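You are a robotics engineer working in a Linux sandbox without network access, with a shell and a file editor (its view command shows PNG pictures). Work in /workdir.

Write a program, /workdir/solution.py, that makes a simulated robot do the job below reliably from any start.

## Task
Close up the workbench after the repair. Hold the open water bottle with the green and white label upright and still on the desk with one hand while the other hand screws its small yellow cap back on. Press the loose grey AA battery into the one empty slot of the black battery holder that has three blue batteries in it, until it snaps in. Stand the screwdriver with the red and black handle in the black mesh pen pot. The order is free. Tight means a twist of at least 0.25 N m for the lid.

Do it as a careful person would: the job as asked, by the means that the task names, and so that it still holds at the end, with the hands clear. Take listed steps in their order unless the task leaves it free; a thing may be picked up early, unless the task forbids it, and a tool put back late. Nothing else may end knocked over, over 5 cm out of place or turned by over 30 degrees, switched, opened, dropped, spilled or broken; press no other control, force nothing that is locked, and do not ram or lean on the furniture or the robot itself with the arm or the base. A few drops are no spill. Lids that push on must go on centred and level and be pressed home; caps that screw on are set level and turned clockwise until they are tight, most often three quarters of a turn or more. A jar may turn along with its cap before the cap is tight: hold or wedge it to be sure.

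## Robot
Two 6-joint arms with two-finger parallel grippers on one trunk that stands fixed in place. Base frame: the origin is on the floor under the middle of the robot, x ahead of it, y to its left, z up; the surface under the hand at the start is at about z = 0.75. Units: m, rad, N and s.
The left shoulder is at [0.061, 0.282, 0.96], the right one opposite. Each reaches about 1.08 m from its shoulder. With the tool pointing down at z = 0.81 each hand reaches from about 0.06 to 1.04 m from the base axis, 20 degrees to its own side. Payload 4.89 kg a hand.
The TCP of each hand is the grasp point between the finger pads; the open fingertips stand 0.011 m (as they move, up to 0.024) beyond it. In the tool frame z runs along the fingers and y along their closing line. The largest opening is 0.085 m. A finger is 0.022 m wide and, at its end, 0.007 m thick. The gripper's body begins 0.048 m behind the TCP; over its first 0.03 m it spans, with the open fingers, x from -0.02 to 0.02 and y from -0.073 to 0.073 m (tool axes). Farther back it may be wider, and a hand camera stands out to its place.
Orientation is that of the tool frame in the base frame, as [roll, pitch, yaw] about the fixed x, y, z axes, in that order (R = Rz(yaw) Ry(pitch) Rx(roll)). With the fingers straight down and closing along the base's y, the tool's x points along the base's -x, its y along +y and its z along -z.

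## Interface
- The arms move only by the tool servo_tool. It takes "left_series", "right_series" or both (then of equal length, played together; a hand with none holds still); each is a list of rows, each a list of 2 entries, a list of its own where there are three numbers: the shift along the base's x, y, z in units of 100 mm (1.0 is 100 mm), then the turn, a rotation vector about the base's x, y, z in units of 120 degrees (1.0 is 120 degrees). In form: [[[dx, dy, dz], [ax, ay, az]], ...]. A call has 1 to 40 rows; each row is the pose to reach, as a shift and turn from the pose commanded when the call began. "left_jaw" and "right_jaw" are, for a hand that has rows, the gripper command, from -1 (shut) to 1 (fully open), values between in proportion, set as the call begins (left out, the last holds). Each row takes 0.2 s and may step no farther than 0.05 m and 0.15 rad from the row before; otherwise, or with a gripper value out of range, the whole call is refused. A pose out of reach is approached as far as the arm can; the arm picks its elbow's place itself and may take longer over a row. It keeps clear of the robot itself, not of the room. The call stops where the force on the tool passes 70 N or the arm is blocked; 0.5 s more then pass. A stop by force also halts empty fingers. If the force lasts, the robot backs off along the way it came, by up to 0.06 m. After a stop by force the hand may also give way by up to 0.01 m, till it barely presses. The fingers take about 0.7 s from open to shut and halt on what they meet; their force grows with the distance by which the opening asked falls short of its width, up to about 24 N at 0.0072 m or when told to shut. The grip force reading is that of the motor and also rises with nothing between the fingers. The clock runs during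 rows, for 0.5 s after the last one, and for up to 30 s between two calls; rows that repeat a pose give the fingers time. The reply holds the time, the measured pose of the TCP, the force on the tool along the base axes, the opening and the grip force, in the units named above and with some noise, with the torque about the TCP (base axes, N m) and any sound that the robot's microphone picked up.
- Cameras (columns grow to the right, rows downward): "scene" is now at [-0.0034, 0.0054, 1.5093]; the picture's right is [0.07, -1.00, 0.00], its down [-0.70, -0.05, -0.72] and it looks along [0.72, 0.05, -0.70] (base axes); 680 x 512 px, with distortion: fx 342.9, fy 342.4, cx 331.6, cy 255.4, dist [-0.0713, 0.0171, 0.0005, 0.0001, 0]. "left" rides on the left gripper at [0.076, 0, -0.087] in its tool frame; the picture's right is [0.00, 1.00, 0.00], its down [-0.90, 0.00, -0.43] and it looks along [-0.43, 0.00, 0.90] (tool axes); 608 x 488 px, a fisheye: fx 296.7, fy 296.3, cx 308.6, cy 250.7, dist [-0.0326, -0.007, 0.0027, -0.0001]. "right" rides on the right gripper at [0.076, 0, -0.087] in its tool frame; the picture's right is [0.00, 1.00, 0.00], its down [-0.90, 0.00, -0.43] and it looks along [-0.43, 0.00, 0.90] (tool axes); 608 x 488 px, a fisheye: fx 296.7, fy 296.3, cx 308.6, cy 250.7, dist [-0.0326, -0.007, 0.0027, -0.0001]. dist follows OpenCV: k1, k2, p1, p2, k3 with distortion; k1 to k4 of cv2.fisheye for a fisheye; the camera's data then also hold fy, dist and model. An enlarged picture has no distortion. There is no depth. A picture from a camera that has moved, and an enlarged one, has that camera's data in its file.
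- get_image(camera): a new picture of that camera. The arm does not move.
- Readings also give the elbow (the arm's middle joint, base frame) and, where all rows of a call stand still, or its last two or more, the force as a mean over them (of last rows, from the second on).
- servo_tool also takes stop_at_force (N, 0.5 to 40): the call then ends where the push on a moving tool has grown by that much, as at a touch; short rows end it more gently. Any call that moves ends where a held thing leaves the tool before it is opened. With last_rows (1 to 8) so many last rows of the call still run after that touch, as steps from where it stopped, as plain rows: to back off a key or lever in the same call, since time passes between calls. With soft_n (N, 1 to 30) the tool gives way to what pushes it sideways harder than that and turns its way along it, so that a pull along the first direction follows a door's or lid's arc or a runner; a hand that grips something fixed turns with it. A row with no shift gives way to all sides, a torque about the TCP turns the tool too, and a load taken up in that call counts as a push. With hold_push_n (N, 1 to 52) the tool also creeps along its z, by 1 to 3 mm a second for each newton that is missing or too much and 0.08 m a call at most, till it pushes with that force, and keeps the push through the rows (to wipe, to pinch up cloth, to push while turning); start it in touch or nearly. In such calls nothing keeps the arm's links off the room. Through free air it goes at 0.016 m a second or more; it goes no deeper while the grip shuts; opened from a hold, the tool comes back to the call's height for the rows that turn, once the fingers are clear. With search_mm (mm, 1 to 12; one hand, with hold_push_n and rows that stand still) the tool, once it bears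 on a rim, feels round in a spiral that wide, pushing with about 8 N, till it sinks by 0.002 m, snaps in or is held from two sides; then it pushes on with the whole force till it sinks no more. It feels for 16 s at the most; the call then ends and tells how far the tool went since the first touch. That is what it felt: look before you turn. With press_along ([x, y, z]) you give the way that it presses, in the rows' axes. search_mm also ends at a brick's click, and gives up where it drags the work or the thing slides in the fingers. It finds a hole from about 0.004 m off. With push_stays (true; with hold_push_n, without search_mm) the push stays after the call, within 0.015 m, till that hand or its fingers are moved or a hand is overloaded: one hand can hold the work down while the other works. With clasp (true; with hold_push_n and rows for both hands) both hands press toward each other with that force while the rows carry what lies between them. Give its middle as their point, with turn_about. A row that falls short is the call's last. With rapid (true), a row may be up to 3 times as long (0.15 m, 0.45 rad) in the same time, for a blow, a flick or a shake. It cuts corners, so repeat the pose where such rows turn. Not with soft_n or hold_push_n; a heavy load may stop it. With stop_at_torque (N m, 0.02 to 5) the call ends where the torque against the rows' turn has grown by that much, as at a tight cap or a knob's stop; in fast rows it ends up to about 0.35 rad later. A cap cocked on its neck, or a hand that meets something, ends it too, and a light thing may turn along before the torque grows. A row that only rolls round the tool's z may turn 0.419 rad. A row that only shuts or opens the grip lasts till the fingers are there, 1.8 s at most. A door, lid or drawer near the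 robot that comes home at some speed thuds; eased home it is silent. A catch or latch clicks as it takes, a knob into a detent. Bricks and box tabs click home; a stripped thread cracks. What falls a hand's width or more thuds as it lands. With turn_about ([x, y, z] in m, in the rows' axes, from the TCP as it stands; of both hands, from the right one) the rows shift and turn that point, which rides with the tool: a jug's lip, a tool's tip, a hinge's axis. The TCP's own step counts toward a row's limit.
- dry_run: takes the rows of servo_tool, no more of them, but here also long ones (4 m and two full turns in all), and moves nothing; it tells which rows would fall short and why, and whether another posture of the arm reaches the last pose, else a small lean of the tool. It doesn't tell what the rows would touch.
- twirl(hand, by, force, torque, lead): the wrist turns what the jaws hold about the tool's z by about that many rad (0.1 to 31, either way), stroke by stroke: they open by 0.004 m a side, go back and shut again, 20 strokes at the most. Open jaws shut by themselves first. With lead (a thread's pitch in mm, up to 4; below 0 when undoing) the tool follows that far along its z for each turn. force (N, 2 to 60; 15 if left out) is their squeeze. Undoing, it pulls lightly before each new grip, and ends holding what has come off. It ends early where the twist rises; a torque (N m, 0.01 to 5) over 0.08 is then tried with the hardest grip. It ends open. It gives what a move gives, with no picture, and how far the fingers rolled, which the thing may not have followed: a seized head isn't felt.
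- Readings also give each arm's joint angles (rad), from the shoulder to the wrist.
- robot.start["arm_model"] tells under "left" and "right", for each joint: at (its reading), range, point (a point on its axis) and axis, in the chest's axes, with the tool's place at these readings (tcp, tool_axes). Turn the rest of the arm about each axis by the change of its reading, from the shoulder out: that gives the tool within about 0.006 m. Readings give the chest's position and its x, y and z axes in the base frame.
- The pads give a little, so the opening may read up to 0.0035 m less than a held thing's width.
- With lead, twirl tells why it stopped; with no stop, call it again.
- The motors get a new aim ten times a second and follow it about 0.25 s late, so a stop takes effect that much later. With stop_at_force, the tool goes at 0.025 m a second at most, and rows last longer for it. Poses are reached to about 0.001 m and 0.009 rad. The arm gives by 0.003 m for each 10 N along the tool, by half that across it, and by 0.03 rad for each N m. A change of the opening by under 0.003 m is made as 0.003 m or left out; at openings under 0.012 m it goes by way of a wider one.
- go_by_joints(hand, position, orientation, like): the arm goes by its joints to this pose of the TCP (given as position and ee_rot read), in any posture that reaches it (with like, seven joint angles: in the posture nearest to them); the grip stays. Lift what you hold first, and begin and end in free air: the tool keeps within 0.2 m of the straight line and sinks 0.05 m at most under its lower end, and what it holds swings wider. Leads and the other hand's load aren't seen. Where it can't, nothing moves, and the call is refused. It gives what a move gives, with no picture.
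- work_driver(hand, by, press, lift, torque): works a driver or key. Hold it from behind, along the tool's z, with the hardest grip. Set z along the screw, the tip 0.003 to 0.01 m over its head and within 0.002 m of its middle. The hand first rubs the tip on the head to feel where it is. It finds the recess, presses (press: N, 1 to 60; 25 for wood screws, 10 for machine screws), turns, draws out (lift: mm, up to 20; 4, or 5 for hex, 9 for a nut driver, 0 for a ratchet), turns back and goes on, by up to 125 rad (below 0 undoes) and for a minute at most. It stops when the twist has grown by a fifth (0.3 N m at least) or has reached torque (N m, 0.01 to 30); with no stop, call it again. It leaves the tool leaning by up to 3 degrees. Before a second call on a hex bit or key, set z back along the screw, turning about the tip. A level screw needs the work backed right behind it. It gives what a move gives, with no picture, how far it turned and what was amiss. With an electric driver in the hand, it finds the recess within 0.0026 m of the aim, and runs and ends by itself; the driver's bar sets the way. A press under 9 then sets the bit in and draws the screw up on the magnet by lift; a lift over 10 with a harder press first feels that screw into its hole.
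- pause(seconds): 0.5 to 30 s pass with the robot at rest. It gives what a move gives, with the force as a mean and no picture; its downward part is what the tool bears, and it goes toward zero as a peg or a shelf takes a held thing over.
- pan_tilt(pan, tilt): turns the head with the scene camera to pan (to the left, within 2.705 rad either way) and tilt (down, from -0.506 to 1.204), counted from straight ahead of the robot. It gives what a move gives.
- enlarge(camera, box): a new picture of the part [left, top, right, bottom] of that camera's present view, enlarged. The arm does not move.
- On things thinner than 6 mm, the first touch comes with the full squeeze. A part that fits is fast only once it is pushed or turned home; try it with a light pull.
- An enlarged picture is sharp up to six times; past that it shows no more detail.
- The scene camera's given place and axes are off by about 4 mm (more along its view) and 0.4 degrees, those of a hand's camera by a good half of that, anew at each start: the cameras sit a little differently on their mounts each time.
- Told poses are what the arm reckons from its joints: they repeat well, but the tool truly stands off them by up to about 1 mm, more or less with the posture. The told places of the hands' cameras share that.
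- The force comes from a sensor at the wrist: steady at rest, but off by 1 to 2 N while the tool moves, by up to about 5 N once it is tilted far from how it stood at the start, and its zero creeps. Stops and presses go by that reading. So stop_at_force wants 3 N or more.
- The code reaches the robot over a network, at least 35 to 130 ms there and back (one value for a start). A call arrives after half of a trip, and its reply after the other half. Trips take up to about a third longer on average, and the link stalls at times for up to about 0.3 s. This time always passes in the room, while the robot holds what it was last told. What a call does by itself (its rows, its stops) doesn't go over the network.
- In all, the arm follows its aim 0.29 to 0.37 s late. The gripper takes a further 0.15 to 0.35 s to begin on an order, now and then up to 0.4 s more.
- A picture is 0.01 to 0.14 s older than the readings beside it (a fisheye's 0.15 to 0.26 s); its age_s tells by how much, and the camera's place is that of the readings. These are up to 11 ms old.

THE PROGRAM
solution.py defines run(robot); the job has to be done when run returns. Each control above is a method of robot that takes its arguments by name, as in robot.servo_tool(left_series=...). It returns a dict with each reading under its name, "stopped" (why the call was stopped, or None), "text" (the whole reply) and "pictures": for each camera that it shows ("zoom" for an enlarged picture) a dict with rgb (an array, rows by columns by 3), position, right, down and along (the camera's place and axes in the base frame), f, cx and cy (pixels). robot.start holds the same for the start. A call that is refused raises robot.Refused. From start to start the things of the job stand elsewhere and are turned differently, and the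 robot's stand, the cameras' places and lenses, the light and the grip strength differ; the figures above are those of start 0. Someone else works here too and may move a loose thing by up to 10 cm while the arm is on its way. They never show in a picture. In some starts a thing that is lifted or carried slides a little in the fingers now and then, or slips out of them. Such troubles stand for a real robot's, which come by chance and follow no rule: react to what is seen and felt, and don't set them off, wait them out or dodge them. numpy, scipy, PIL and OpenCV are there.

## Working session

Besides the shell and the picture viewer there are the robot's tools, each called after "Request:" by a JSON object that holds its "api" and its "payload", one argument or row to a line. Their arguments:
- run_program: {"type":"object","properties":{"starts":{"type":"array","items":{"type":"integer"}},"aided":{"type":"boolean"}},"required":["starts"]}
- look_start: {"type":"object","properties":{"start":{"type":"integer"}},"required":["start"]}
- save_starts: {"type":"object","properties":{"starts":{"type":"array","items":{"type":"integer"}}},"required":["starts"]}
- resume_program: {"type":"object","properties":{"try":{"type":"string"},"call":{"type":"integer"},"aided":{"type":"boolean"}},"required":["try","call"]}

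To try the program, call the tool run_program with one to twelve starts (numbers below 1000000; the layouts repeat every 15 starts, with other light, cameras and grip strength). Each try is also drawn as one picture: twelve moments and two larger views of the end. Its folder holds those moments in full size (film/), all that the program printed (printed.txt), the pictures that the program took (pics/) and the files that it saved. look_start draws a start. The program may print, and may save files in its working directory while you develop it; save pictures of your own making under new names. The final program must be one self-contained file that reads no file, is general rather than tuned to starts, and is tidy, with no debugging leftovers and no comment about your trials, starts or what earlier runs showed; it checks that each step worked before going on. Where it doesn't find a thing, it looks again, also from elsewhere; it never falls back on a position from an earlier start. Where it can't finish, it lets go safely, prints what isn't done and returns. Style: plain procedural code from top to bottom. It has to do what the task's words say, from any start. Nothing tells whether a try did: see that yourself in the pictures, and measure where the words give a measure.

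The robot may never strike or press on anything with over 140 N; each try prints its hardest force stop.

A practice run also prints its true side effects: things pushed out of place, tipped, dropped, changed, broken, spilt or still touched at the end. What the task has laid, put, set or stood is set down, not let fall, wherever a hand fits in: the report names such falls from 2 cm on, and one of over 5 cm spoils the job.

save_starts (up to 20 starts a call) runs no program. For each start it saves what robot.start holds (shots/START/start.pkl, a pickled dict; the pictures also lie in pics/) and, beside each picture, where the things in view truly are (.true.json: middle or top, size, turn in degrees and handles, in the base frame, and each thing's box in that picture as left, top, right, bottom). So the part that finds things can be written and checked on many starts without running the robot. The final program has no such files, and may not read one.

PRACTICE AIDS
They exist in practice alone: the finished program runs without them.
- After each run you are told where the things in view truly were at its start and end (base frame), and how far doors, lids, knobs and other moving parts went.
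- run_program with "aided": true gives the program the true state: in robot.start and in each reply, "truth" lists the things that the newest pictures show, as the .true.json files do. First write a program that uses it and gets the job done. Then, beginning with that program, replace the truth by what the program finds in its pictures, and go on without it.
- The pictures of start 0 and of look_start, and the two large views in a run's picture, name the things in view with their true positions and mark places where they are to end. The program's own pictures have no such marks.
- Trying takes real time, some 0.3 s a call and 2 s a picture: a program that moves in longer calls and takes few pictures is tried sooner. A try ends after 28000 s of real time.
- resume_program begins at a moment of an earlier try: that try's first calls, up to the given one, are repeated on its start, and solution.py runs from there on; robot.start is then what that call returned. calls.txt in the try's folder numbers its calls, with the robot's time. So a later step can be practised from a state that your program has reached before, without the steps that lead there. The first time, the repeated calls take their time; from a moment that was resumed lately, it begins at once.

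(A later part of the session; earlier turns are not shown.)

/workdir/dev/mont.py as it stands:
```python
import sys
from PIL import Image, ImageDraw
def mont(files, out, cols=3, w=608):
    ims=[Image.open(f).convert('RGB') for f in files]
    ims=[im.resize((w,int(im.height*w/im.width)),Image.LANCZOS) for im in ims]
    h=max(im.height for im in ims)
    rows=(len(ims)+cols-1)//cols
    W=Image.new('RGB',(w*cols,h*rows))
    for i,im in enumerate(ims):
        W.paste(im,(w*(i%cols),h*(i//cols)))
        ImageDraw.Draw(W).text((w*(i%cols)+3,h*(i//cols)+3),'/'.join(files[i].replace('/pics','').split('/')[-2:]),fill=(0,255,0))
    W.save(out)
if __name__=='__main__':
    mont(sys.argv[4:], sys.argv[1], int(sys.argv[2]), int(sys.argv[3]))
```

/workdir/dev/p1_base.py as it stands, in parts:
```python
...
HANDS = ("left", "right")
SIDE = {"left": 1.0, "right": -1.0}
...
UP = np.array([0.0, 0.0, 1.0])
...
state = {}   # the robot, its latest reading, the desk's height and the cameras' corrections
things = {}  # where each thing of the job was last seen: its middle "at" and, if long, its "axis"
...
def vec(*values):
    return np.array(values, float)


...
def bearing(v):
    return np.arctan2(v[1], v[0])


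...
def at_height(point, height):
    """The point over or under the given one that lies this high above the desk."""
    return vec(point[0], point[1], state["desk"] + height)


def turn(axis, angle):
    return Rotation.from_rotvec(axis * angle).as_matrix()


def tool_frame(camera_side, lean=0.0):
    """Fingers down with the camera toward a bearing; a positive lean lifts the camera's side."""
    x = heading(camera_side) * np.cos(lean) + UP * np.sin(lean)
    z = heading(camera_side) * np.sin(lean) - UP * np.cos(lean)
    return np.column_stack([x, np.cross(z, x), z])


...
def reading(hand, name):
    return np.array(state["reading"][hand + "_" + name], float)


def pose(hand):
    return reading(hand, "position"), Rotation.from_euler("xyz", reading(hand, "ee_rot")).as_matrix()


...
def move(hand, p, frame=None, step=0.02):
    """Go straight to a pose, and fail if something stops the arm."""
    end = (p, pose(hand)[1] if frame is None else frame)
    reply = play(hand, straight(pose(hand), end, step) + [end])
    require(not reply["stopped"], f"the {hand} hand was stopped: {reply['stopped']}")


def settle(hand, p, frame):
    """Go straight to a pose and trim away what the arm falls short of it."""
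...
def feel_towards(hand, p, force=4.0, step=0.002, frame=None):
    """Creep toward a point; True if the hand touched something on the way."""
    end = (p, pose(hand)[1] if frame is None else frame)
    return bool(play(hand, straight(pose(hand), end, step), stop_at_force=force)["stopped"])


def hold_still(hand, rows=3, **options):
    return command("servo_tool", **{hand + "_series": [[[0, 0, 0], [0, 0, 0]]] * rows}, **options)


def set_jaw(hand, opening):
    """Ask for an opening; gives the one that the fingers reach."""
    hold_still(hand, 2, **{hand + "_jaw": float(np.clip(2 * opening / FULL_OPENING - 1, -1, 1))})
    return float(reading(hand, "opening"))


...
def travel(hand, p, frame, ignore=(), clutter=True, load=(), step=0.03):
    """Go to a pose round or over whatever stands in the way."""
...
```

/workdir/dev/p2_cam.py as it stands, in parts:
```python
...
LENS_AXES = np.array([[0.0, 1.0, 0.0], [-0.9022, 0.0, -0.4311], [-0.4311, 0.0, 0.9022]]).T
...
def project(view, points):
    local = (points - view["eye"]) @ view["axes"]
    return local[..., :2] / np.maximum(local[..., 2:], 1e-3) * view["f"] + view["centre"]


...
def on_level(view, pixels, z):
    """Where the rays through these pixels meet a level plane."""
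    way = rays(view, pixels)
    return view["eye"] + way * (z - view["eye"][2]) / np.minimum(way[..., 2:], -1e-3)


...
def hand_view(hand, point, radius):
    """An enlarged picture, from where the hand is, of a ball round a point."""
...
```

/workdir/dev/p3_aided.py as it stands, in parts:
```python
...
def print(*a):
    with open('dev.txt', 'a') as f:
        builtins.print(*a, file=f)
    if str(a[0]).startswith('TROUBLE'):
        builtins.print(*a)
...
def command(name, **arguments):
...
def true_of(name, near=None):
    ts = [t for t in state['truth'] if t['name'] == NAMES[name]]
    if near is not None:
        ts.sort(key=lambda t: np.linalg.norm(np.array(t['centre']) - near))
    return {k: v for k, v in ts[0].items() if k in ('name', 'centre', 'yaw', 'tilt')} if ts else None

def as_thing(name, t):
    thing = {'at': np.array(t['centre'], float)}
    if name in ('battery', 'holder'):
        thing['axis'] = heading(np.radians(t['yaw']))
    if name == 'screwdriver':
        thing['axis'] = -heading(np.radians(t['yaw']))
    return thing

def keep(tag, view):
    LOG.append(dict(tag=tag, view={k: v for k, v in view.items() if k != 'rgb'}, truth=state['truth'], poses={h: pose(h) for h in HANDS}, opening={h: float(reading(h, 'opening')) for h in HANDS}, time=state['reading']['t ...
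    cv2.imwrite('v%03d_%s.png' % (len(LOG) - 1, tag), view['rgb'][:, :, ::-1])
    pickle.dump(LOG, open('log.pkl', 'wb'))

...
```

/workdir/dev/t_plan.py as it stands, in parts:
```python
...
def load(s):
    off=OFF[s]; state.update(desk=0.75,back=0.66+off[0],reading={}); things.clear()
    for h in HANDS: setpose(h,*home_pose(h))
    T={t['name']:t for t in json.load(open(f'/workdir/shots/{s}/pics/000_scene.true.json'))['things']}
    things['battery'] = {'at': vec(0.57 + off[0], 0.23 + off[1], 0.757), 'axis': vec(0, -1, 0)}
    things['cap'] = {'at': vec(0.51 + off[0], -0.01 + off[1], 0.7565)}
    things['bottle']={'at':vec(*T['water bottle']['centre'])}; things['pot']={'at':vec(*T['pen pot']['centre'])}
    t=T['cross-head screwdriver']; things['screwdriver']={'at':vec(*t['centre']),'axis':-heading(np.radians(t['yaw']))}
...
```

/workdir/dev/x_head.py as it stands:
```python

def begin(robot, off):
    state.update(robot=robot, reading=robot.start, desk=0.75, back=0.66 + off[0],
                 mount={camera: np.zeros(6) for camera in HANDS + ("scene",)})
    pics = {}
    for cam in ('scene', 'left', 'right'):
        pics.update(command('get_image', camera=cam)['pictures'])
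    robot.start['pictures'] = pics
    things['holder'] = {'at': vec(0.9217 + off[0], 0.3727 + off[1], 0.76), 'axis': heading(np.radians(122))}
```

Request:
{"api": "resume_program", "payload": {
  "try": "007_start8",
  "call": 117,
  "aided": true
}}

```text
start 8: the program ran to its end; ended at 275 s after 20 calls; force stops 0; side effects: none; picture: runs/009_start8/film.png
truly, at the start (base frame, m): water bottle middle [0.476, -0.056, 0.856], turned 179.0 degrees; spare holder's second slot middle [0.772, 0.323, 0.76], turned 122.0 degrees; cross-head screwdriver middle [0.277, -0.225, 0.759], turned 120.0 degrees; pen pot middle [0.285, -0.492, 0.799], turned -74.0 degrees; test button middle [0.566, -0.385, 0.771], slid to -0.0 (shut 0.0, open 0.002); target box middle [0.633, -0.17, 0.851], turned -90.0 degrees; glue gun middle [0.675, 0.095, 0.771], turned -78.0 degrees; battery tester middle [0.575, -0.385, 0.767], turned -90.0 degrees; hot glue stick middle [0.618, 0.262, 0.763], turned -16.0 degrees; adapter cord middle [0.505, 0.184, 0.752]; hot glue stick middle [0.621, 0.273, 0.763], turned -16.0 degrees; hot glue stick middle [0.624, 0.285, 0.763], turned -16.0 degrees; 9 volt adapter middle [0.572, -0.005, 0.776], turned -90.0 degrees; opened glue stick pack middle [0.625, 0.299, 0.76], turned -106.0 degrees; rechargeable AA battery middle [0.56, -0.48, 0.761], turned 0.0 degrees; AA battery middle [0.42, 0.18, 0.757], turned -90.0 degrees
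truly, at the end (base frame, m): water bottle middle [0.476, -0.056, 0.856], turned 177.0 degrees; spare holder's second slot middle [0.771, 0.322, 0.76], turned 122.0 degrees; cross-head screwdriver middle [0.277, -0.225, 0.759], turned 120.0 degrees; pen pot middle [0.285, -0.492, 0.799], turned -74.0 degrees; AA battery middle [0.772, 0.322, 0.762], turned 121.0 degrees; AA battery middle [0.784, 0.33, 0.762], turned -58.0 degrees; AA battery middle [0.759, 0.314, 0.762], turned -58.0 degrees; AA battery middle [0.797, 0.338, 0.762], turned 122.0 degrees; spare battery holder middle [0.778, 0.326, 0.761], turned -58.0 degrees; servo lead middle [0.751, 0.273, 0.768]; servo lead middle [0.75, 0.271, 0.768]; wired servo with a white horn middle [0.717, 0.31, 0.76], turned 43.0 degrees; tape measure hook middle [0.849, 0.326, 0.773], slid to -0.0 (shut 0.0, open 0.058); green pen middle [0.81, 0.267, 0.759], turned 26.0 degrees; desk mat middle [0.726, 0.356, 0.751], turned -90.0 degrees; tape measure lock middle [0.842, 0.384, 0.773], slid to 0.0 (shut 0.0, open 0.008)
truly, parts that move: test button slides from 0 (shut) to 2 (open) mm: -0 at the start, -0 to -0 on the way, -0 at the end; tape measure hook slides from 0 (shut) to 58 (open) mm: -0 at the start, -0 to -0 on the way, -0 at the end; tape measure lock slides from 0 (shut) to 8 (open) mm: 0 at the start, 0 to 0 on the way, 0 at the end
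touch 0.7932 [1.7, 2.1, 774.0] 2 125.0
laid [-0.2, 1.0, 768.0] 3 121.0
press from 0.7739021439949915
pressed 0.7685021439949915 True
pressed [-0.8, 0.1, 762.0] 3 121.0
```

```bash
cd /workdir && (cat dev/p1_base.py dev/p2_cam.py dev/p3_aided.py dev/p4_jobs.py dev/x_head.py /tmp/x.py; echo "OFFSET=(-1.8,-1.5,-3)") > solution.py
```

```text
(no output)
```

Request:
{"api": "resume_program", "payload": {
  "try": "007_start8",
  "call": 117,
  "aided": true
}}

```text
start 8: the program ran to its end; ended at 272 s after 18 calls; force stops 0; side effects: none; picture: runs/010_start8/film.png
truly, at the start (base frame, m): water bottle middle [0.476, -0.056, 0.856], turned 179.0 degrees; spare holder's second slot middle [0.772, 0.323, 0.76], turned 122.0 degrees; cross-head screwdriver middle [0.277, -0.225, 0.759], turned 120.0 degrees; pen pot middle [0.285, -0.492, 0.799], turned -74.0 degrees; test button middle [0.566, -0.385, 0.771], slid to -0.0 (shut 0.0, open 0.002); target box middle [0.633, -0.17, 0.851], turned -90.0 degrees; glue gun middle [0.675, 0.095, 0.771], turned -78.0 degrees; battery tester middle [0.575, -0.385, 0.767], turned -90.0 degrees; hot glue stick middle [0.618, 0.262, 0.763], turned -16.0 degrees; adapter cord middle [0.505, 0.184, 0.752]; hot glue stick middle [0.621, 0.273, 0.763], turned -16.0 degrees; hot glue stick middle [0.624, 0.285, 0.763], turned -16.0 degrees; 9 volt adapter middle [0.572, -0.005, 0.776], turned -90.0 degrees; opened glue stick pack middle [0.625, 0.299, 0.76], turned -106.0 degrees; rechargeable AA battery middle [0.56, -0.48, 0.761], turned 0.0 degrees; AA battery middle [0.42, 0.18, 0.757], turned -90.0 degrees
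truly, at the end (base frame, m): water bottle middle [0.476, -0.056, 0.856], turned 177.0 degrees; spare holder's second slot middle [0.771, 0.323, 0.76], turned 122.0 degrees; cross-head screwdriver middle [0.277, -0.225, 0.759], turned 120.0 degrees; pen pot middle [0.285, -0.492, 0.799], turned -74.0 degrees; AA battery middle [0.771, 0.323, 0.762], turned 122.0 degrees; AA battery middle [0.758, 0.315, 0.762], turned -58.0 degrees; AA battery middle [0.784, 0.331, 0.762], turned -58.0 degrees; AA battery middle [0.797, 0.339, 0.762], turned 122.0 degrees; spare battery holder middle [0.778, 0.327, 0.761], turned -58.0 degrees; servo lead middle [0.751, 0.273, 0.768]; servo lead middle [0.75, 0.271, 0.768]; wired servo with a white horn middle [0.717, 0.31, 0.76], turned 43.0 degrees; tape measure hook middle [0.849, 0.326, 0.773], slid to -0.0 (shut 0.0, open 0.058); green pen middle [0.81, 0.267, 0.759], turned 26.0 degrees; desk mat middle [0.726, 0.356, 0.751], turned -90.0 degrees; tape measure lock middle [0.842, 0.384, 0.773], slid to 0.0 (shut 0.0, open 0.008)
truly, parts that move: test button slides from 0 (shut) to 2 (open) mm: -0 at the start, -0 to -0 on the way, -0 at the end; tape measure hook slides from 0 (shut) to 58 (open) mm: -0 at the start, -0 to -0 on the way, -0 at the end; tape measure lock slides from 0 (shut) to 8 (open) mm: 0 at the start, 0 to 0 on the way, 0 at the end
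touch 0.7962 [-2.3, -2.4, 777.0] 2 119.0
laid [0.6, 0.4, 769.0] 15 121.0
press from 0.7730021439949915
pressed 0.7687021439949915 True
pressed [0.6, 0.4, 762.0] 0 122.0
```

```bash
cd /workdir && cat > /tmp/x.py <<'E'

def run(robot):
    begin(robot, (-0.15, -0.05))
    hand = 'right'
    p0, frame0 = pose(hand)
    held = vec(-0.0008, 0, 0.0183)
    c0 = p0 + frame0 @ held
    u, v = frame0[:, 0], frame0[:, 1]
    for a, b, tilt in [(0,0,0),(1,0,0),(2,0,0),(3,0,0),(4,0,0),(-1,0,0),(-2,0,0),(-3,0,0),(-4,0,0),(0,1,0),(0,2,0),(0,3,0),(0,-2,0),(0,-3,0),(0,0,4),(0,0,8),(0,0,-8),(0,0,0)]:
        frame = turn(v, np.radians(tilt)) @ frame0
        p = c0 + (a * u + b * v) / 1000 - frame @ held
        settle(hand, p, frame)
        f0 = reading(hand, 'force')
        t = feel_towards(hand, p - 0.02 * UP, step=0.001)
        q = pose(hand)[0]
        command('get_image', camera=hand)
        tb = true_of('cap', q); bo = true_of('bottle'); d = np.array(tb['centre']) - bo['centre']
        builtins.print(a, b, tilt, t, 'cap z %.4f' % (q + frame @ held)[2], 'moved', np.round([(q - p) @ u * 1000, (q - p) @ v * 1000], 1), 'F', np.round([(reading(hand, 'force') - f0) @ w for w in (u, v, UP)], 1), 'true', np.round([d @ u * 1000, d @ v * 1000, tb['centre'][2] * 1000], 1).tolist(), tb['tilt'], bo['tilt'])
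        move(hand, vec(q[0], q[1], p[2]))
E
cat dev/p1_base.py dev/p2_cam.py dev/p3_aided.py dev/p4_jobs.py dev/x_head.py /tmp/x.py > solution.py
```

```text
(no output)
```

Request:
{"api": "resume_program", "payload": {
  "try": "007_start8",
  "call": 64,
  "aided": true
}}

```text
start 8: the program ran to its end; ended at 244 s after 90 calls; force stops 0; side effects: bottle is still touched; bottle/cap is still touched; picture: runs/011_start8/film.png
truly, at the start (base frame, m): water bottle middle [0.476, -0.056, 0.856], turned 179.0 degrees; spare holder's second slot middle [0.772, 0.323, 0.76], turned 122.0 degrees; cross-head screwdriver middle [0.277, -0.225, 0.759], turned 120.0 degrees; pen pot middle [0.285, -0.492, 0.799], turned -74.0 degrees; test button middle [0.566, -0.385, 0.771], slid to -0.0 (shut 0.0, open 0.002); target box middle [0.633, -0.17, 0.851], turned -90.0 degrees; glue gun middle [0.675, 0.095, 0.771], turned -78.0 degrees; battery tester middle [0.575, -0.385, 0.767], turned -90.0 degrees; hot glue stick middle [0.618, 0.262, 0.763], turned -16.0 degrees; adapter cord middle [0.505, 0.184, 0.752]; hot glue stick middle [0.621, 0.273, 0.763], turned -16.0 degrees; hot glue stick middle [0.624, 0.285, 0.763], turned -16.0 degrees; 9 volt adapter middle [0.572, -0.005, 0.776], turned -90.0 degrees; opened glue stick pack middle [0.625, 0.299, 0.76], turned -106.0 degrees; rechargeable AA battery middle [0.56, -0.48, 0.761], turned 0.0 degrees; AA battery middle [0.42, 0.18, 0.757], turned -90.0 degrees
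truly, at the end (base frame, m): water bottle middle [0.476, -0.056, 0.857], turned 179.0 degrees; cross-head screwdriver middle [0.277, -0.225, 0.759], turned 120.0 degrees; pen pot middle [0.285, -0.492, 0.799], turned -74.0 degrees; lid middle [0.476, -0.056, 0.976], turned -120.0 degrees; 9 volt adapter middle [0.572, -0.005, 0.776], turned -90.0 degrees; target box middle [0.633, -0.17, 0.851], turned -90.0 degrees; AA battery middle [0.42, 0.18, 0.757], turned -90.0 degrees; adapter cord middle [0.505, 0.184, 0.752]; glue gun middle [0.675, 0.095, 0.771], turned -78.0 degrees; table tennis ball middle [0.792, -0.008, 0.777], turned -90.0 degrees; table tennis ball middle [0.792, 0.035, 0.777], turned -90.0 degrees; test button middle [0.566, -0.385, 0.771], slid to -0.0 (shut 0.0, open 0.002); table tennis ball middle [0.792, 0.078, 0.777], turned -90.0 degrees; battery tester middle [0.575, -0.385, 0.767], turned -90.0 degrees; hot glue stick middle [0.618, 0.262, 0.763], turned -16.0 degrees; hot glue stick middle [0.621, 0.273, 0.763], turned -16.0 degrees
truly, parts that move: test button slides from 0 (shut) to 2 (open) mm: -0 at the start, -0 to -0 on the way, -0 at the end; near flywheel turns from 0 (shut) to 360 (open) degrees: -0 at the start, -0 to -0 on the way, -0 at the end; launcher turret turns from 0 (shut) to 30 (open) degrees: 0 at the start, 0 to 0 on the way, 0 at the end; far flywheel turns from 0 (shut) to 360 (open) degrees: -0 at the start, -0 to -0 on the way, -0 at the end
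0 0 0 True cap z 0.9627 moved [0. 0.] F [ 0.3 -0.3  0. ] true [-0.2, -0.2, 963.0] 0 0
1 0 0 True cap z 0.9629 moved [-0.8 -0.3] F [-0.7 -0.5  0.2] true [-0.2, -0.2, 963.0] 0 0
2 0 0 True cap z 0.9692 moved [0.1 0.3] F [-0.1 -0.3  0.4] true [1.8, -0.2, 970.0] 0 0
3 0 0 True cap z 0.9693 moved [-0.3  0. ] F [ 0.7 -0.3  1.1] true [2.8, -0.2, 970.0] 0 0
4 0 0 True cap z 0.9693 moved [-0.7 -0.3] F [0.7 0.3 0.8] true [2.8, -0.2, 970.0] 0 0
-1 0 0 True cap z 0.9694 moved [-0.5  0. ] F [0.4 0.2 1.2] true [-2.2, -0.2, 970.0] 0 0
-2 0 0 True cap z 0.9692 moved [-0.1  0.4] F [-0.7 -0.4  0.2] true [-2.2, 0.8, 970.0] 0 0
-3 0 0 True cap z 0.9692 moved [ 0.2 -0.3] F [ 0.6 -0.6  0.7] true [-3.2, -0.2, 970.0] 0 0
-4 0 0 True cap z 0.9692 moved [0.  0.5] F [-0.  -0.7  1.1] true [-4.2, 0.8, 970.0] 0 0
0 1 0 True cap z 0.9629 moved [ 0.1 -0.4] F [-0.3 -0.   0.9] true [-0.2, 0.8, 963.0] 0 0
0 2 0 True cap z 0.9630 moved [ 0.1 -0.3] F [-0.6 -0.5  0.5] true [-0.2, 1.8, 963.0] 1 1
0 3 0 True cap z 0.9695 moved [-0.2  0.1] F [0.2 0.2 1.1] true [-0.2, 2.8, 970.0] 0 1
0 -2 0 True cap z 0.9695 moved [-0.2  0.4] F [-0.  -0.3  1. ] true [-0.2, -1.2, 970.0] 0 1
0 -3 0 True cap z 0.9696 moved [-0.4  0.6] F [-0.3  0.4  1.5] true [-1.2, -2.2, 970.0] 0 1
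0 0 4 True cap z 0.9703 moved [-0.   0.1] F [-0.1  0.1  0.8] true [-0.2, -0.2, 970.0] 4 1
0 0 8 True cap z 0.9715 moved [0.5 0.1] F [-0.   0.1  1. ] true [-0.2, -0.2, 972.0] 8 1
0 0 -8 True cap z 0.9642 moved [0.2 0.3] F [0.2 0.4 0.1] true [-0.2, -0.2, 965.0] 8 0
0 0 0 True cap z 0.9628 moved [0. 0.] F [-1.   0.1  1.1] true [-0.2, -0.2, 963.0] 0 0
```

```bash
cd /workdir && cat > /tmp/x.py <<'E'

def run(robot):
    begin(robot, (-0.15, -0.05))
    hand = 'right'
    p0, frame0 = pose(hand)
    held = vec(-0.0008, 0, 0.0183)
    c0 = p0 + frame0 @ held
    u, v = frame0[:, 0], frame0[:, 1]
    for a, b, tilt in [(2.5,0,0),(-3,0,0),(0,3.5,0),(2,-2,3),(0,0,0),(-2,1,-4),(0,0,6)]:
        frame = turn(v, np.radians(tilt)) @ frame0
        p = c0 + (a * u + b * v) / 1000 - frame @ held
        settle(hand, p, frame)
        t = feel_towards(hand, p - 0.02 * UP, step=0.001)
        z0 = (pose(hand)[0] + frame @ held)[2]
        t0 = state['reading']['time_s']
        r = hold_still(hand, 3, hold_push_n=6, search_mm=5)
        q = pose(hand)[0]
        command('get_image', camera=hand)
        tb = true_of('cap', q); bo = true_of('bottle'); d = np.array(tb['centre']) - bo['centre']
        builtins.print(a, b, tilt, 'z %.4f -> %.4f' % (z0, (q + frame @ held)[2]), 'dt %.1f' % (r['time_s'] - t0), 'moved', np.round([(q - p) @ u * 1000, (q - p) @ v * 1000], 1), 'true', np.round([d @ u * 1000, d @ v * 1000, tb['centre'][2] * 1000], 1).tolist(), tb['tilt'], bo['tilt'], bo['centre'], np.round(pose(hand)[1].T @ (np.array(tb['centre']) - q) * 1000, 1))
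        builtins.print('   ', [l[:150] for l in r['text'].split('\n') if not l.startswith(('left', 'right', 'chest', 'head', 'time_s'))], r['stopped'])
        move(hand, vec(q[0], q[1], p[2]))
E
cat dev/p1_base.py dev/p2_cam.py dev/p3_aided.py dev/p4_jobs.py dev/x_head.py /tmp/x.py > solution.py
```

```text
(no output)
```

Request:
{"api": "resume_program", "payload": {
  "try": "007_start8",
  "call": 64,
  "aided": true
}}

```text
start 8: the program ran to its end; ended at 244 s after 40 calls; force stops 0; side effects: bottle is still touched; bottle/cap is still touched; picture: runs/012_start8/film.png
truly, at the start (base frame, m): water bottle middle [0.476, -0.056, 0.856], turned 179.0 degrees; spare holder's second slot middle [0.772, 0.323, 0.76], turned 122.0 degrees; cross-head screwdriver middle [0.277, -0.225, 0.759], turned 120.0 degrees; pen pot middle [0.285, -0.492, 0.799], turned -74.0 degrees; test button middle [0.566, -0.385, 0.771], slid to -0.0 (shut 0.0, open 0.002); target box middle [0.633, -0.17, 0.851], turned -90.0 degrees; glue gun middle [0.675, 0.095, 0.771], turned -78.0 degrees; battery tester middle [0.575, -0.385, 0.767], turned -90.0 degrees; hot glue stick middle [0.618, 0.262, 0.763], turned -16.0 degrees; adapter cord middle [0.505, 0.184, 0.752]; hot glue stick middle [0.621, 0.273, 0.763], turned -16.0 degrees; hot glue stick middle [0.624, 0.285, 0.763], turned -16.0 degrees; 9 volt adapter middle [0.572, -0.005, 0.776], turned -90.0 degrees; opened glue stick pack middle [0.625, 0.299, 0.76], turned -106.0 degrees; rechargeable AA battery middle [0.56, -0.48, 0.761], turned 0.0 degrees; AA battery middle [0.42, 0.18, 0.757], turned -90.0 degrees
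truly, at the end (base frame, m): water bottle middle [0.476, -0.056, 0.857], turned 178.0 degrees; cross-head screwdriver middle [0.277, -0.225, 0.759], turned 120.0 degrees; pen pot middle [0.285, -0.492, 0.799], turned -74.0 degrees; lid middle [0.485, -0.058, 0.972], turned -122.0 degrees; 9 volt adapter middle [0.572, -0.005, 0.776], turned -90.0 degrees; target box middle [0.633, -0.17, 0.851], turned -90.0 degrees; AA battery middle [0.42, 0.18, 0.757], turned -90.0 degrees; adapter cord middle [0.505, 0.184, 0.752]; glue gun middle [0.675, 0.095, 0.771], turned -78.0 degrees; table tennis ball middle [0.792, -0.008, 0.777], turned -90.0 degrees; table tennis ball middle [0.792, 0.035, 0.777], turned -90.0 degrees; test button middle [0.566, -0.385, 0.771], slid to -0.0 (shut 0.0, open 0.002); table tennis ball middle [0.792, 0.078, 0.777], turned -90.0 degrees; battery tester middle [0.575, -0.385, 0.767], turned -90.0 degrees; hot glue stick middle [0.618, 0.262, 0.763], turned -16.0 degrees; hot glue stick middle [0.621, 0.273, 0.763], turned -16.0 degrees
truly, parts that move: test button slides from 0 (shut) to 2 (open) mm: -0 at the start, -0 to -0 on the way, -0 at the end
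uch: [0.0028, -0.0007, -0.0064]', 'stopped in row 3 (right hand): it sank and bears again, or is held from two sides; the commanded pose is now the measured one'] stopped in row 3 (right hand): it sank and bears again, or is held from two sides; the commanded pose is now the measured one
-3 0 0 z 0.9696 -> 0.9629 dt 5.8 moved [2.6 1.1] true [-1.2, 0.8, 963.0] 0 0 [0.476, -0.056, 0.857] [-1.2  0.2 18.2]
    ['the right tool went since the first touch: [-0.0025, 0.0008, -0.0065]', 'stopped in row 3 (right hand): it sank and bears again, or is held from two sides; the commanded pose is now the measured one'] stopped in row 3 (right hand): it sank and bears again, or is held from two sides; the commanded pose is now the measured one
0 3.5 0 z 0.9696 -> 0.9627 dt 5.5 moved [ 0.4 -3.2] true [-0.2, -0.2, 963.0] 0 0 [0.476, -0.056, 0.857] [-0.9 -0.1 18. ]
    ['the right tool went since the first touch: [-0.0007, -0.0028, -0.0065]', 'stopped in row 3 (right hand): it sank and bears again, or is held from two sides; the commanded pose is now the measured one'] stopped in row 3 (right hand): it sank and bears again, or is held from two sides; the commanded pose is now the measured one
2 -2 3 z 0.9700 -> 0.9631 dt 4.9 moved [-1.8  1.3] true [-0.2, -1.2, 963.0] 0 0 [0.476, -0.056, 0.857] [-0.7 -0.2 18.4]
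    ['the right tool went since the first touch: [0.0011, 0.0007, -0.0069]', 'stopped in row 3 (right hand): it sank and bears again, or is held from two sides; the commanded pose is now the measured one'] stopped in row 3 (right hand): it sank and bears again, or is held from two sides; the commanded pose is now the measured one
0 0 0 z 0.9630 -> 0.9628 dt 17.4 moved [0.5 0.2] true [-0.2, -0.2, 963.0] 0 0 [0.476, -0.056, 0.857] [-1.1  0.  18.1]
    ['the right tool went since the first touch: [-0.0006, 0.0006, -0.0001]'] None
-2 1 -4 z 0.9705 -> 0.9632 dt 15.2 moved [3.5 0.3] true [0.8, 0.8, 963.0] 1 1 [0.476, -0.056, 0.857] [-1.2  0.2 18.5]
    ['the right tool went since the first touch: [-0.0038, 0.0006, -0.0072]', 'stopped in row 3 (right hand): it sank and bears again, or is held from two sides; the commanded pose is now the measured one'] stopped in row 3 (right hand): it sank and bears again, or is held from two sides; the commanded pose is now the measured one
0 0 6 z 0.9646 -> 0.9644 dt 17.3 moved [-7.4  0.3] true [-5.2, -0.2, 965.0] 7 2 [0.479, -0.056, 0.857] [-1.2 -0.1 17.7]
    ['the right tool went since the first touch: [0.0071, 0.0001, -0.0001]'] None
```

```bash
cd /workdir && cat > dev/data.py <<'E'
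import pickle, glob, cv2, numpy as np, sys
exec(open('/workdir/dev/p1_base.py').read()); exec(open('/workdir/dev/p2_cam.py').read())
state.update(desk=0.75, back=0.5, mount={c: np.zeros(6) for c in ('left', 'right', 'scene')})
OFF = {0:(0,0),2:(0,0),11:(0,0),12:(0,0),14:(0,0),1:(-.1,-.1),3:(-.15,0),4:(-.15,-.05),5:(-.15,-.05),6:(-.15,-.05),8:(-.15,-.05),7:(-.2,-.05),9:(-.2,-.05),13:(-.2,-.05),10:(-.1,-.05)}
NAMES = {'bottle': 'water bottle', 'cap': 'lid', 'pot': 'pen pot', 'screwdriver': 'cross-head screwdriver', 'battery': 'AA battery', 'holder': "spare holder's second slot"}
def entries(run, *tags):
    L = pickle.load(open(run + '/log.pkl', 'rb'))
    for e in L:
        if not tags or e['tag'] in tags:
            e['file'] = '%s/v%03d_%s.png' % (run, e['n'], e['tag'])
            e['view']['rgb'] = cv2.imread(e['file'])[:, :, ::-1].copy()
            e['start'] = int(run.split('start')[1]); e['off'] = np.array(OFF[e['start'] % 15])
            yield e
def truth(e, name, near=None):
    ts = [t for t in e['truth'] if t['name'] == NAMES[name]]
    if near is not None:
        ts.sort(key=lambda t: np.linalg.norm(np.array(t['centre']) - near))
    return ts[0] if ts else None
def corrected(view, mount):
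    return dict(view, eye=view['eye'] + view['axes'] @ mount[:3], axes=view['axes'] @ turn(mount[3:], 1.0))
def save(path, tiles, cols, w=320):
    ims = []
    for t in tiles:
        t = np.asarray(t)
        if t.dtype != np.uint8: t = np.clip(t * 255, 0, 255).astype(np.uint8)
        if t.ndim == 2: t = np.dstack([t] * 3)
        ims.append(cv2.resize(t, (w, int(round(t.shape[0] * w / t.shape[1]))), interpolation=cv2.INTER_AREA))
    h = max(i.shape[0] for i in ims)
    W = np.zeros((h * ((len(ims) + cols - 1) // cols), w * cols, 3), np.uint8)
    for k, i in enumerate(ims):
        W[h * (k // cols):h * (k // cols) + i.shape[0], w * (k % cols):w * (k % cols + 1)] = i
    cv2.imwrite(path, W[:, :, ::-1])
E
cat > /tmp/cal.py <<'E'
exec(open('/workdir/dev/data.py').read())
import time, itertools
def flat_map(view, image, corner, size, pitch, z):
    xs, ys = np.meshgrid(corner[0] + pitch * np.arange(size[0]), corner[1] + pitch * np.arange(size[1]))
    px = project(view, np.dstack([xs, ys, np.full_like(xs, z)])).astype(np.float32)
    return cv2.remap(image, px[..., 0], px[..., 1], cv2.INTER_LINEAR, borderValue=np.nan)

def matches(views, spot):
    pitch, n = 0.0005, 800
    corner = spot[:2] - pitch * n / 2
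    maps = []
    for v in views:
        g = np.log(v['rgb'].astype(np.float32).sum(2) + 20)
        m = flat_map(v, g, corner, (n, n), pitch, 0.75)
        maps.append(cv2.GaussianBlur(m, (0, 0), 1.0) - cv2.GaussianBlur(m, (0, 0), 4.0))
    found = []
    R, S = 24, 22
    for i, j in itertools.combinations(range(len(views)), 2):
        for r in range(R + S, n - R - S, 32):
            for c in range(R + S, n - R - S, 32):
                a, b = maps[i][r - R:r + R, c - R:c + R], maps[j][r - R - S:r + R + S, c - R - S:c + R + S]
                if np.isnan(a.sum() + b.sum()): continue
                s = cv2.matchTemplate(b, a, cv2.TM_CCOEFF_NORMED)
                _, best, _, (u, w) = cv2.minMaxLoc(s)
                if best > 0.6 and 0 < u < 2 * S and 0 < w < 2 * S:
                    du = (s[w, u - 1] - s[w, u + 1]) / (2 * (s[w, u - 1] + s[w, u + 1] - 2 * best))
                    dw = (s[w - 1, u] - s[w + 1, u]) / (2 * (s[w - 1, u] + s[w + 1, u] - 2 * best))
                    pa = vec(*(corner + pitch * vec(c - .5, r - .5)), 0.75); pb = pa + pitch * vec(u + du - S, w + dw - S, 0)
                    found.append([i, j, *project(views[i], pa), *project(views[j], pb)])
    return np.array(found)

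def solve(views, F, desk_sigma):
    I, J = F[:, 0].astype(int), F[:, 1].astype(int)
    def res(x):
        vs = [corrected(v, x[:6]) for v in views]
        A, B = np.zeros((len(F), 3)), np.zeros((len(F), 3))
        for k, v in enumerate(vs):
            A[I == k] = on_level(v, F[I == k, 2:4], 0.75 + x[6]); B[J == k] = on_level(v, F[J == k, 4:6], 0.75 + x[6])
        return (A - B)[:, :2].ravel() / 0.0005
    w = np.sqrt(len(F)) / 3
    f = lambda x: np.r_[res(x), w * x / np.array([.003] * 3 + [.005] * 3 + [desk_sigma]) * 0.3]
    r = least_squares(f, np.zeros(7), loss='soft_l1', x_scale=0.002)
    r = least_squares(f, r.x, loss='cauchy', x_scale=0.002)
    return r.x, np.median(np.abs(res(np.zeros(7)))) * .5, np.median(np.abs(res(r.x))) * .5
out = {}
for run in sorted(glob.glob('/workdir/runs/007_*')):
    for hand in HANDS:
        es = list(entries(run, 'cal_' + hand)); views = [e['view'] for e in es]
        spot = vec(0.66 + es[0]['off'][0] - 0.08, 0.22 * SIDE[hand], 0.75)
        t = time.time(); F = matches(views, spot)
        for ds in (0.0002, 0.01):
            x, r0, r1 = solve(views, F, ds)
            if ds < .001: out[run, hand] = x
            tool = LENS_AXES @ x[:3]
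            print(run[-7:], hand, len(F), 'tool mm', np.round(tool * 1000, 1), 'deg', np.round(np.degrees(x[3:6]), 2), 'desk %.1f' % (x[6] * 1000), 'res %.2f -> %.2f' % (r0, r1), '%.1fs' % (time.time() - t))
pickle.dump(out, open('/tmp/mounts.pkl', 'wb'))
E
python /tmp/cal.py
```

```text
_start0 left 2458 tool mm [-3.4 -1.8  7.2] deg [ 0.08 -0.19 -0.08] desk 0.4 res 1.72 -> 0.12 2.5s
_start0 left 2458 tool mm [-3.4 -1.8  7.1] deg [ 0.08 -0.19 -0.08] desk 0.4 res 1.72 -> 0.12 2.6s
_start0 right 2966 tool mm [ 2.7  0.8 -4.5] deg [ 0.12 -0.17 -0.23] desk -0.4 res 0.84 -> 0.11 2.4s
_start0 right 2966 tool mm [ 2.7  0.8 -4.5] deg [ 0.12 -0.17 -0.23] desk -0.4 res 0.84 -> 0.11 2.5s
_start1 left 2169 tool mm [ 1.9 -1.1 -3.9] deg [ 0.37 -0.14 -0.21] desk -1.0 res 1.60 -> 0.22 2.2s
_start1 left 2169 tool mm [ 1.9 -1.1 -3.9] deg [ 0.37 -0.14 -0.21] desk -1.0 res 1.60 -> 0.23 2.2s
_start1 right 2177 tool mm [1.2 0.1 0.4] deg [-0.12 -0.08 -0.07] desk -1.2 res 0.43 -> 0.09 2.3s
_start1 right 2177 tool mm [1.2 0.1 0.4] deg [-0.12 -0.08 -0.07] desk -1.2 res 0.43 -> 0.09 2.3s
_start6 left 2416 tool mm [-0.3  0.4  0.3] deg [ 0.1   0.06 -0.02] desk -0.5 res 0.66 -> 0.19 2.4s
_start6 left 2416 tool mm [-0.3  0.4  0.3] deg [ 0.1   0.06 -0.02] desk -0.5 res 0.66 -> 0.19 2.5s
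_start6 right 2375 tool mm [-0.   0.5  0.7] deg [-0.07 -0.37  0.13] desk -0.4 res 1.55 -> 0.11 2.4s
_start6 right 2375 tool mm [-0.   0.5  0.7] deg [-0.07 -0.37  0.13] desk -0.4 res 1.55 -> 0.11 2.5s
_start7 left 1808 tool mm [-1.5 -1.1  0.4] deg [ 0.31 -0.19  0.16] desk -0.0 res 1.67 -> 0.10 2.5s
_start7 left 1808 tool mm [-1.6 -1.1  0.5] deg [ 0.31 -0.19  0.16] desk -0.0 res 1.67 -> 0.10 2.6s
_start7 right 3127 tool mm [ 0.   1.1 -2.3] deg [-0.34 -0.11  0.24] desk -0.4 res 2.69 -> 0.19 2.5s
_start7 right 3127 tool mm [ 0.   1.1 -2.3] deg [-0.33 -0.11  0.24] desk -0.4 res 2.69 -> 0.19 2.6s
_start8 left 2636 tool mm [-2.8  2.2  3.9] deg [ 0.5   0.14 -0.49] desk 1.1 res 3.03 -> 0.25 2.5s
_start8 left 2636 tool mm [-2.8  2.2  3.9] deg [ 0.5   0.14 -0.49] desk 1.1 res 3.03 -> 0.25 2.6s
_start8 right 3053 tool mm [ 0.3  1.3 -3.3] deg [-0.06  0.05 -0.44] desk -0.3 res 1.03 -> 0.11 2.6s
_start8 right 3053 tool mm [ 0.3  1.3 -3.2] deg [-0.06  0.05 -0.44] desk -0.3 res 1.03 -> 0.11 2.6s
_start9 left 1935 tool mm [-2.6 -0.5 -0.8] deg [ 0.27  0.18 -0.34] desk -1.1 res 1.06 -> 0.21 2.6s
_start9 left 1935 tool mm [-2.6 -0.5 -0.8] deg [ 0.27  0.18 -0.34] desk -1.1 res 1.06 -> 0.21 2.7s
_start9 right 3179 tool mm [ 2.3  0.3 -2.9] deg [-0.03  0.23  0.04] desk 0.1 res 1.25 -> 0.09 2.5s
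_start9 right 3179 tool mm [ 2.3  0.3 -3. ] deg [-0.04  0.23  0.04] desk 0.1 res 1.25 -> 0.09 2.6s
```

```bash
cd /workdir && cat > /tmp/col.py <<'E'
exec(open('/workdir/dev/data.py').read())
def samp(view, pts):
    px = np.round(project(view, pts)).astype(int); h, w = view['rgb'].shape[:2]
    ok = (px[:,0]>=0)&(px[:,0]<w)&(px[:,1]>=0)&(px[:,1]<h)
    return view['rgb'][px[ok,1], px[ok,0]].astype(float)
for run in sorted(glob.glob('/workdir/runs/007_*')):
    rows = {}
    for e in entries(run, 'survey', 'cal_left', 'cal_right', 'wide_cap', 'wide_battery', 'wide_pot', 'near_battery', 'near_cap'):
        xs, ys = np.meshgrid(np.arange(0.40, 0.64, 0.003), np.arange(-0.5, 0.33, 0.003))
        c = samp(e['view'], np.c_[xs.ravel() + e['off'][0], ys.ravel() + e['off'][1], np.full(xs.size, .75)])
        if len(c) < 200: continue
        l = np.log(c + 4)
        rows.setdefault(e['view']['camera'], []).append('%d/%.2f/%.2f' % (np.median(c[:,1]), np.median(l[:,0]-l[:,1]), np.median(l[:,2]-l[:,1])))
    for k, v in rows.items(): print(run[-1], k[:1], ' '.join(v))
E
python /tmp/col.py; python dev/mont.py /tmp/m1.png 6 260 runs/007_start*/v*near_battery.png runs/007_start{0,1,8,9}/v03[0-3]*held_battery.png
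```

```text
0 s 100/0.25/-0.09 78/0.26/-0.09 61/0.26/-0.08
0 l 75/0.25/-0.07 74/0.22/-0.05 69/0.25/-0.07 66/0.25/-0.08 76/0.24/-0.07 52/0.17/0.03 60/0.24/-0.06
0 r 111/0.26/-0.09 116/0.23/-0.06 110/0.26/-0.09 104/0.28/-0.10 112/0.25/-0.08 84/0.24/-0.07 115/0.27/-0.10 121/0.25/-0.08 84/0.28/-0.09
1 s 119/0.28/-0.11 102/0.29/-0.11
1 l 86/0.25/-0.07 75/0.23/-0.04 83/0.25/-0.07 77/0.26/-0.07 92/0.24/-0.06 50/0.16/0.00 78/0.23/-0.05
1 r 113/0.32/-0.14 114/0.28/-0.11 116/0.32/-0.14 108/0.34/-0.15 120/0.30/-0.13 100/0.34/-0.14 100/0.35/-0.16 114/0.30/-0.13 121/0.32/-0.14 100/0.33/-0.14
6 s 138/0.31/-0.19 123/0.32/-0.19
6 l 83/0.34/-0.18 76/0.32/-0.16 79/0.34/-0.19 82/0.34/-0.18 79/0.34/-0.17
6 r 128/0.28/-0.17 142/0.26/-0.15 119/0.29/-0.17 125/0.30/-0.19 139/0.28/-0.17 104/0.28/-0.15 137/0.29/-0.20
7 s 123/0.21/-0.07 106/0.22/-0.07
7 l 86/0.22/-0.05 83/0.21/-0.03 96/0.23/-0.05 85/0.23/-0.05 89/0.22/-0.04 65/0.22/-0.03 58/0.25/-0.05 66/0.16/0.00 128/0.17/-0.02
7 r 128/0.24/-0.08 149/0.21/-0.05 128/0.23/-0.08 126/0.25/-0.10 126/0.23/-0.07 112/0.23/-0.07 118/0.24/-0.10
8 s 111/0.25/-0.10 98/0.26/-0.10
8 l 84/0.29/-0.10 77/0.27/-0.08 81/0.29/-0.10 74/0.30/-0.10 77/0.28/-0.09 56/0.22/-0.05 64/0.29/-0.09
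8 r 121/0.25/-0.12 133/0.22/-0.09 107/0.25/-0.11 122/0.26/-0.13 130/0.24/-0.10 102/0.25/-0.10 116/0.26/-0.13 119/0.25/-0.11 91/0.25/-0.07
9 s 98/0.30/-0.16 84/0.31/-0.15
9 l 70/0.28/-0.11 83/0.24/-0.08 82/0.28/-0.11 81/0.28/-0.11 77/0.27/-0.10 85/0.25/-0.09 114/0.27/-0.12 54/0.22/-0.07 59/0.29/-0.11
9 r 113/0.28/-0.15 119/0.25/-0.12 109/0.28/-0.15 104/0.29/-0.16 111/0.27/-0.14 112/0.26/-0.14 67/0.27/-0.11
```

View /tmp/m1.png

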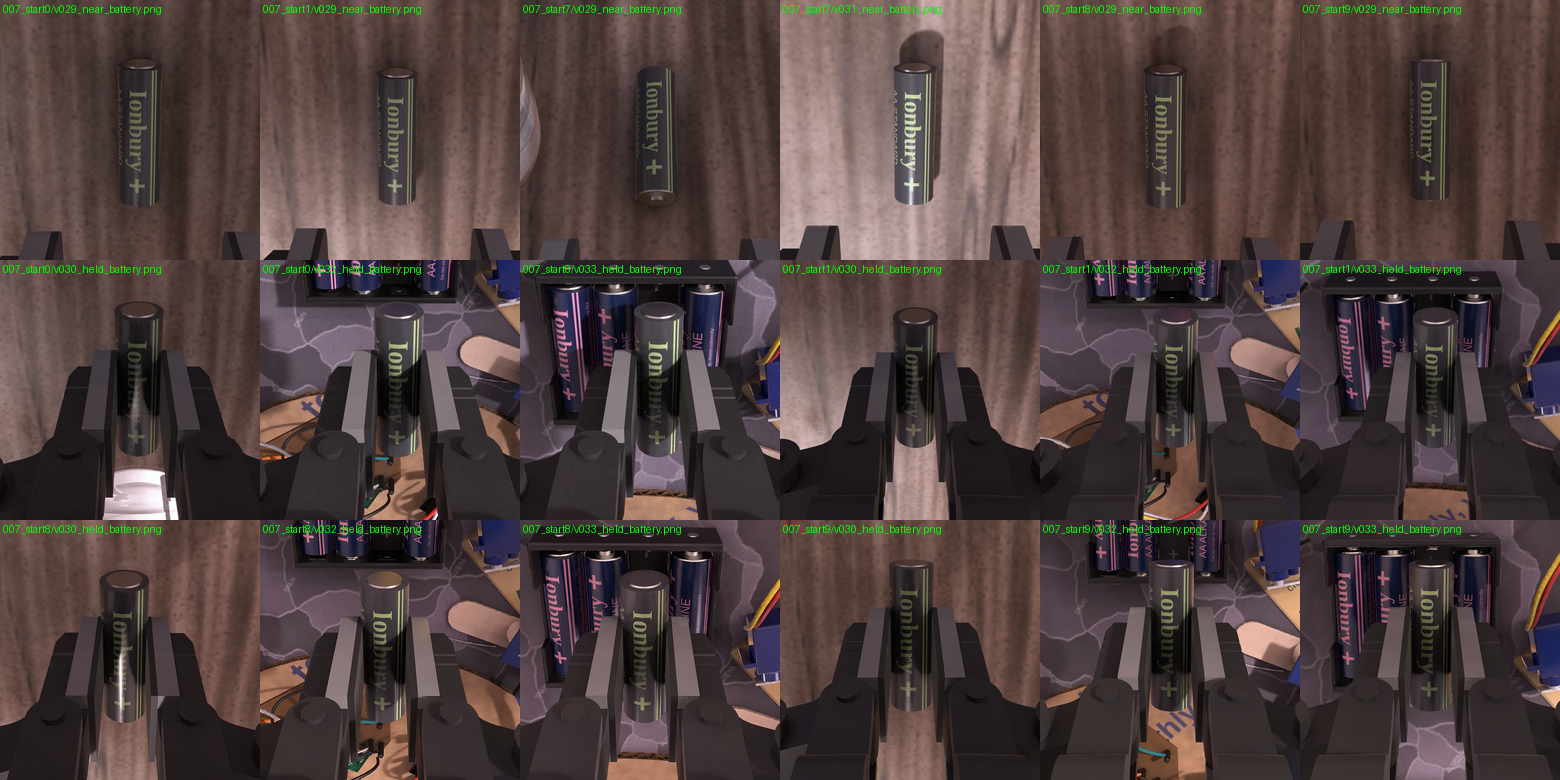

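```bash
cd /workdir && python - <<'E'
import pickle, numpy as np
L=pickle.load(open('/workdir/runs/007_start8/log.pkl','rb'))
for e in L[26:31]: print(e['n'],e['tag'],e['time'],np.round(e['poses']['left'][0],3))
E
sed -n '96,108p' runs/007_start8/calls.txt | tr '\n' ';'
cat > /tmp/x.py <<'E'

def run(robot):
    begin(robot, (-0.15, -0.05))
    things['bottle'] = {'at': vec(0.476, -0.056, 0.856)}
    hand = 'left'
    things['battery'] = {'at': vec(0.42, 0.18, 0.757), 'axis': vec(0, -1, 0)}
    for k in range(8):
        command('get_image', camera=hand)
        things['battery'] = b = as_thing('battery', true_of('battery', things['battery']['at']))
        print(k, b)
        for sign in (-1, 1):
            frame = tool_frame(bearing(sign * b['axis']))
            set_jaw(hand, 0.034)
            travel(hand, at_height(b['at'], 0.105), frame, clutter=False)
            keep('near_battery', hand_view(hand, b['at'], 0.045))
            move(hand, at_height(b['at'], 0.06) + 0.03 * frame[:, 0])
            keep('end_battery', hand_view(hand, b['at'], 0.04))
        set_jaw(hand, 0.0)
        across = np.cross(UP, b['axis'])
        settle(hand, at_height(b['at'] + 0.002 * across, 0.045), frame)
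        feel_towards(hand, at_height(b['at'] + 0.002 * across, 0.03), force=3, step=0.001)
        p = pose(hand)[0]
        command('servo_tool', left_series=[[(-across * 0.01 * (i + 1)).tolist(), [0, 0, 0]] for i in range(7)], hold_push_n=2)
        move(hand, p + 0.05 * UP)
E
cat dev/p1_base.py dev/p2_cam.py dev/p3_aided.py dev/p4_jobs.py dev/x_head.py /tmp/x.py > solution.py
```

```text
26 wide_holder 214.8 [0.772 0.322 0.87 ]
27 near_holder 214.8 [0.772 0.322 0.87 ]
28 wide_battery 225.9 [0.42  0.18  0.857]
29 near_battery 225.9 [0.42  0.18  0.857]
30 held_battery 235.8 [0.42  0.18  0.802]
96 219.4 s servo_tool;97 221.2 s servo_tool;98 225.9 s servo_tool;99 226.0 s get_image;100 226.1 s enlarge;101 226.2 s enlarge;102 228.2 s servo_tool;103 229.3 s servo_tool;104 230.4 s servo_tool;105 232.4 s servo_tool;106 234.1 s servo_tool;107 235.8 s servo_tool;108 235.9 s enlarge;
```

Request:
{"api": "resume_program", "payload": {
  "try": "007_start8",
  "call": 98,
  "aided": true
}}

```text
start 8: the program ran to its end; ended at 491 s after 151 calls; force stops 0; side effects: none; picture: runs/013_start8/film.png
truly, at the start (base frame, m): water bottle middle [0.476, -0.056, 0.856], turned 179.0 degrees; spare holder's second slot middle [0.772, 0.323, 0.76], turned 122.0 degrees; cross-head screwdriver middle [0.277, -0.225, 0.759], turned 120.0 degrees; pen pot middle [0.285, -0.492, 0.799], turned -74.0 degrees; test button middle [0.566, -0.385, 0.771], slid to -0.0 (shut 0.0, open 0.002); target box middle [0.633, -0.17, 0.851], turned -90.0 degrees; glue gun middle [0.675, 0.095, 0.771], turned -78.0 degrees; battery tester middle [0.575, -0.385, 0.767], turned -90.0 degrees; hot glue stick middle [0.618, 0.262, 0.763], turned -16.0 degrees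; adapter cord middle [0.505, 0.184, 0.752]; hot glue stick middle [0.621, 0.273, 0.763], turned -16.0 degrees; hot glue stick middle [0.624, 0.285, 0.763], turned -16.0 degrees; 9 volt adapter middle [0.572, -0.005, 0.776], turned -90.0 degrees; opened glue stick pack middle [0.625, 0.299, 0.76], turned -106.0 degrees; rechargeable AA battery middle [0.56, -0.48, 0.761], turned 0.0 degrees; AA battery middle [0.42, 0.18, 0.757], turned -90.0 degrees
truly, at the end (base frame, m): water bottle middle [0.476, -0.056, 0.856], turned 177.0 degrees; cross-head screwdriver middle [0.277, -0.225, 0.759], turned 120.0 degrees; pen pot middle [0.285, -0.492, 0.799], turned -74.0 degrees; AA battery middle [0.394, 0.178, 0.757], turned -90.0 degrees; adapter cord middle [0.505, 0.184, 0.752]; hot glue stick middle [0.618, 0.262, 0.763], turned -16.0 degrees; hot glue stick middle [0.621, 0.273, 0.763], turned -16.0 degrees; hot glue stick middle [0.624, 0.285, 0.763], turned -16.0 degrees; 9 volt adapter middle [0.572, -0.005, 0.776], turned -90.0 degrees; barrel plug middle [0.531, 0.391, 0.758], turned -178.0 degrees; opened glue stick pack middle [0.625, 0.299, 0.76], turned -106.0 degrees; jumper wire middle [0.596, 0.34, 0.762]; lid middle [0.476, -0.056, 0.96], turned -28.0 degrees; craft stick offcut middle [0.614, 0.376, 0.754], turned -76.0 degrees; glue gun middle [0.675, 0.095, 0.771], turned -78.0 degrees; jumper wire middle [0.565, 0.441, 0.83]
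truly, parts that move: test button slides from 0 (shut) to 2 (open) mm: -0 at the start, -0 to -0 on the way, -0 at the end; near flywheel turns from 0 (shut) to 360 (open) degrees: -0 at the start, -0 to -0 on the way, -0 at the end; launcher turret turns from 0 (shut) to 30 (open) degrees: 0 at the start, 0 to 0 on the way, 0 at the end; far flywheel turns from 0 (shut) to 360 (open) degrees: -0 at the start, -0 to -0 on the way, -0 at the end; tape measure hook slides from 0 (shut) to 58 (open) mm: -0 at the start, -0 to -0 on the way, -0 at the end; tape measure lock slides from 0 (shut) to 8 (open) mm: 0 at the start, 0 to 0 on the way, 0 at the end
```

```bash
cd /workdir && grep -v servo_tool runs/013_start8/dev.txt | cut -c1-150; python - <<'E'
exec(open('/workdir/dev/data.py').read())
T=[e['view']['rgb'][60:540,184:424] for e in entries('/workdir/runs/013_start8')]
T=[np.clip(t.astype(float)*1.6,0,255).astype(np.uint8) for t in T]
save('/tmp/m1.png', T[0::4]+T[2::4]+T[1::4]+T[3::4], 16, 120)
E
```

```text
0 {'at': array([0.42 , 0.18 , 0.757]), 'axis': array([ 6.123234e-17, -1.000000e+00,  0.000000e+00])}
1 {'at': array([0.417, 0.18 , 0.757]), 'axis': array([ 6.123234e-17, -1.000000e+00,  0.000000e+00])}
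2 {'at': array([0.413, 0.179, 0.757]), 'axis': array([ 6.123234e-17, -1.000000e+00,  0.000000e+00])}
3 {'at': array([0.41 , 0.18 , 0.757]), 'axis': array([ 6.123234e-17, -1.000000e+00,  0.000000e+00])}
4 {'at': array([0.407, 0.18 , 0.757]), 'axis': array([ 6.123234e-17, -1.000000e+00,  0.000000e+00])}
5 {'at': array([0.403, 0.179, 0.757]), 'axis': array([ 6.123234e-17, -1.000000e+00,  0.000000e+00])}
6 {'at': array([0.4  , 0.179, 0.757]), 'axis': array([ 6.123234e-17, -1.000000e+00,  0.000000e+00])}
7 {'at': array([0.398, 0.179, 0.757]), 'axis': array([ 6.123234e-17, -1.000000e+00,  0.000000e+00])}
```

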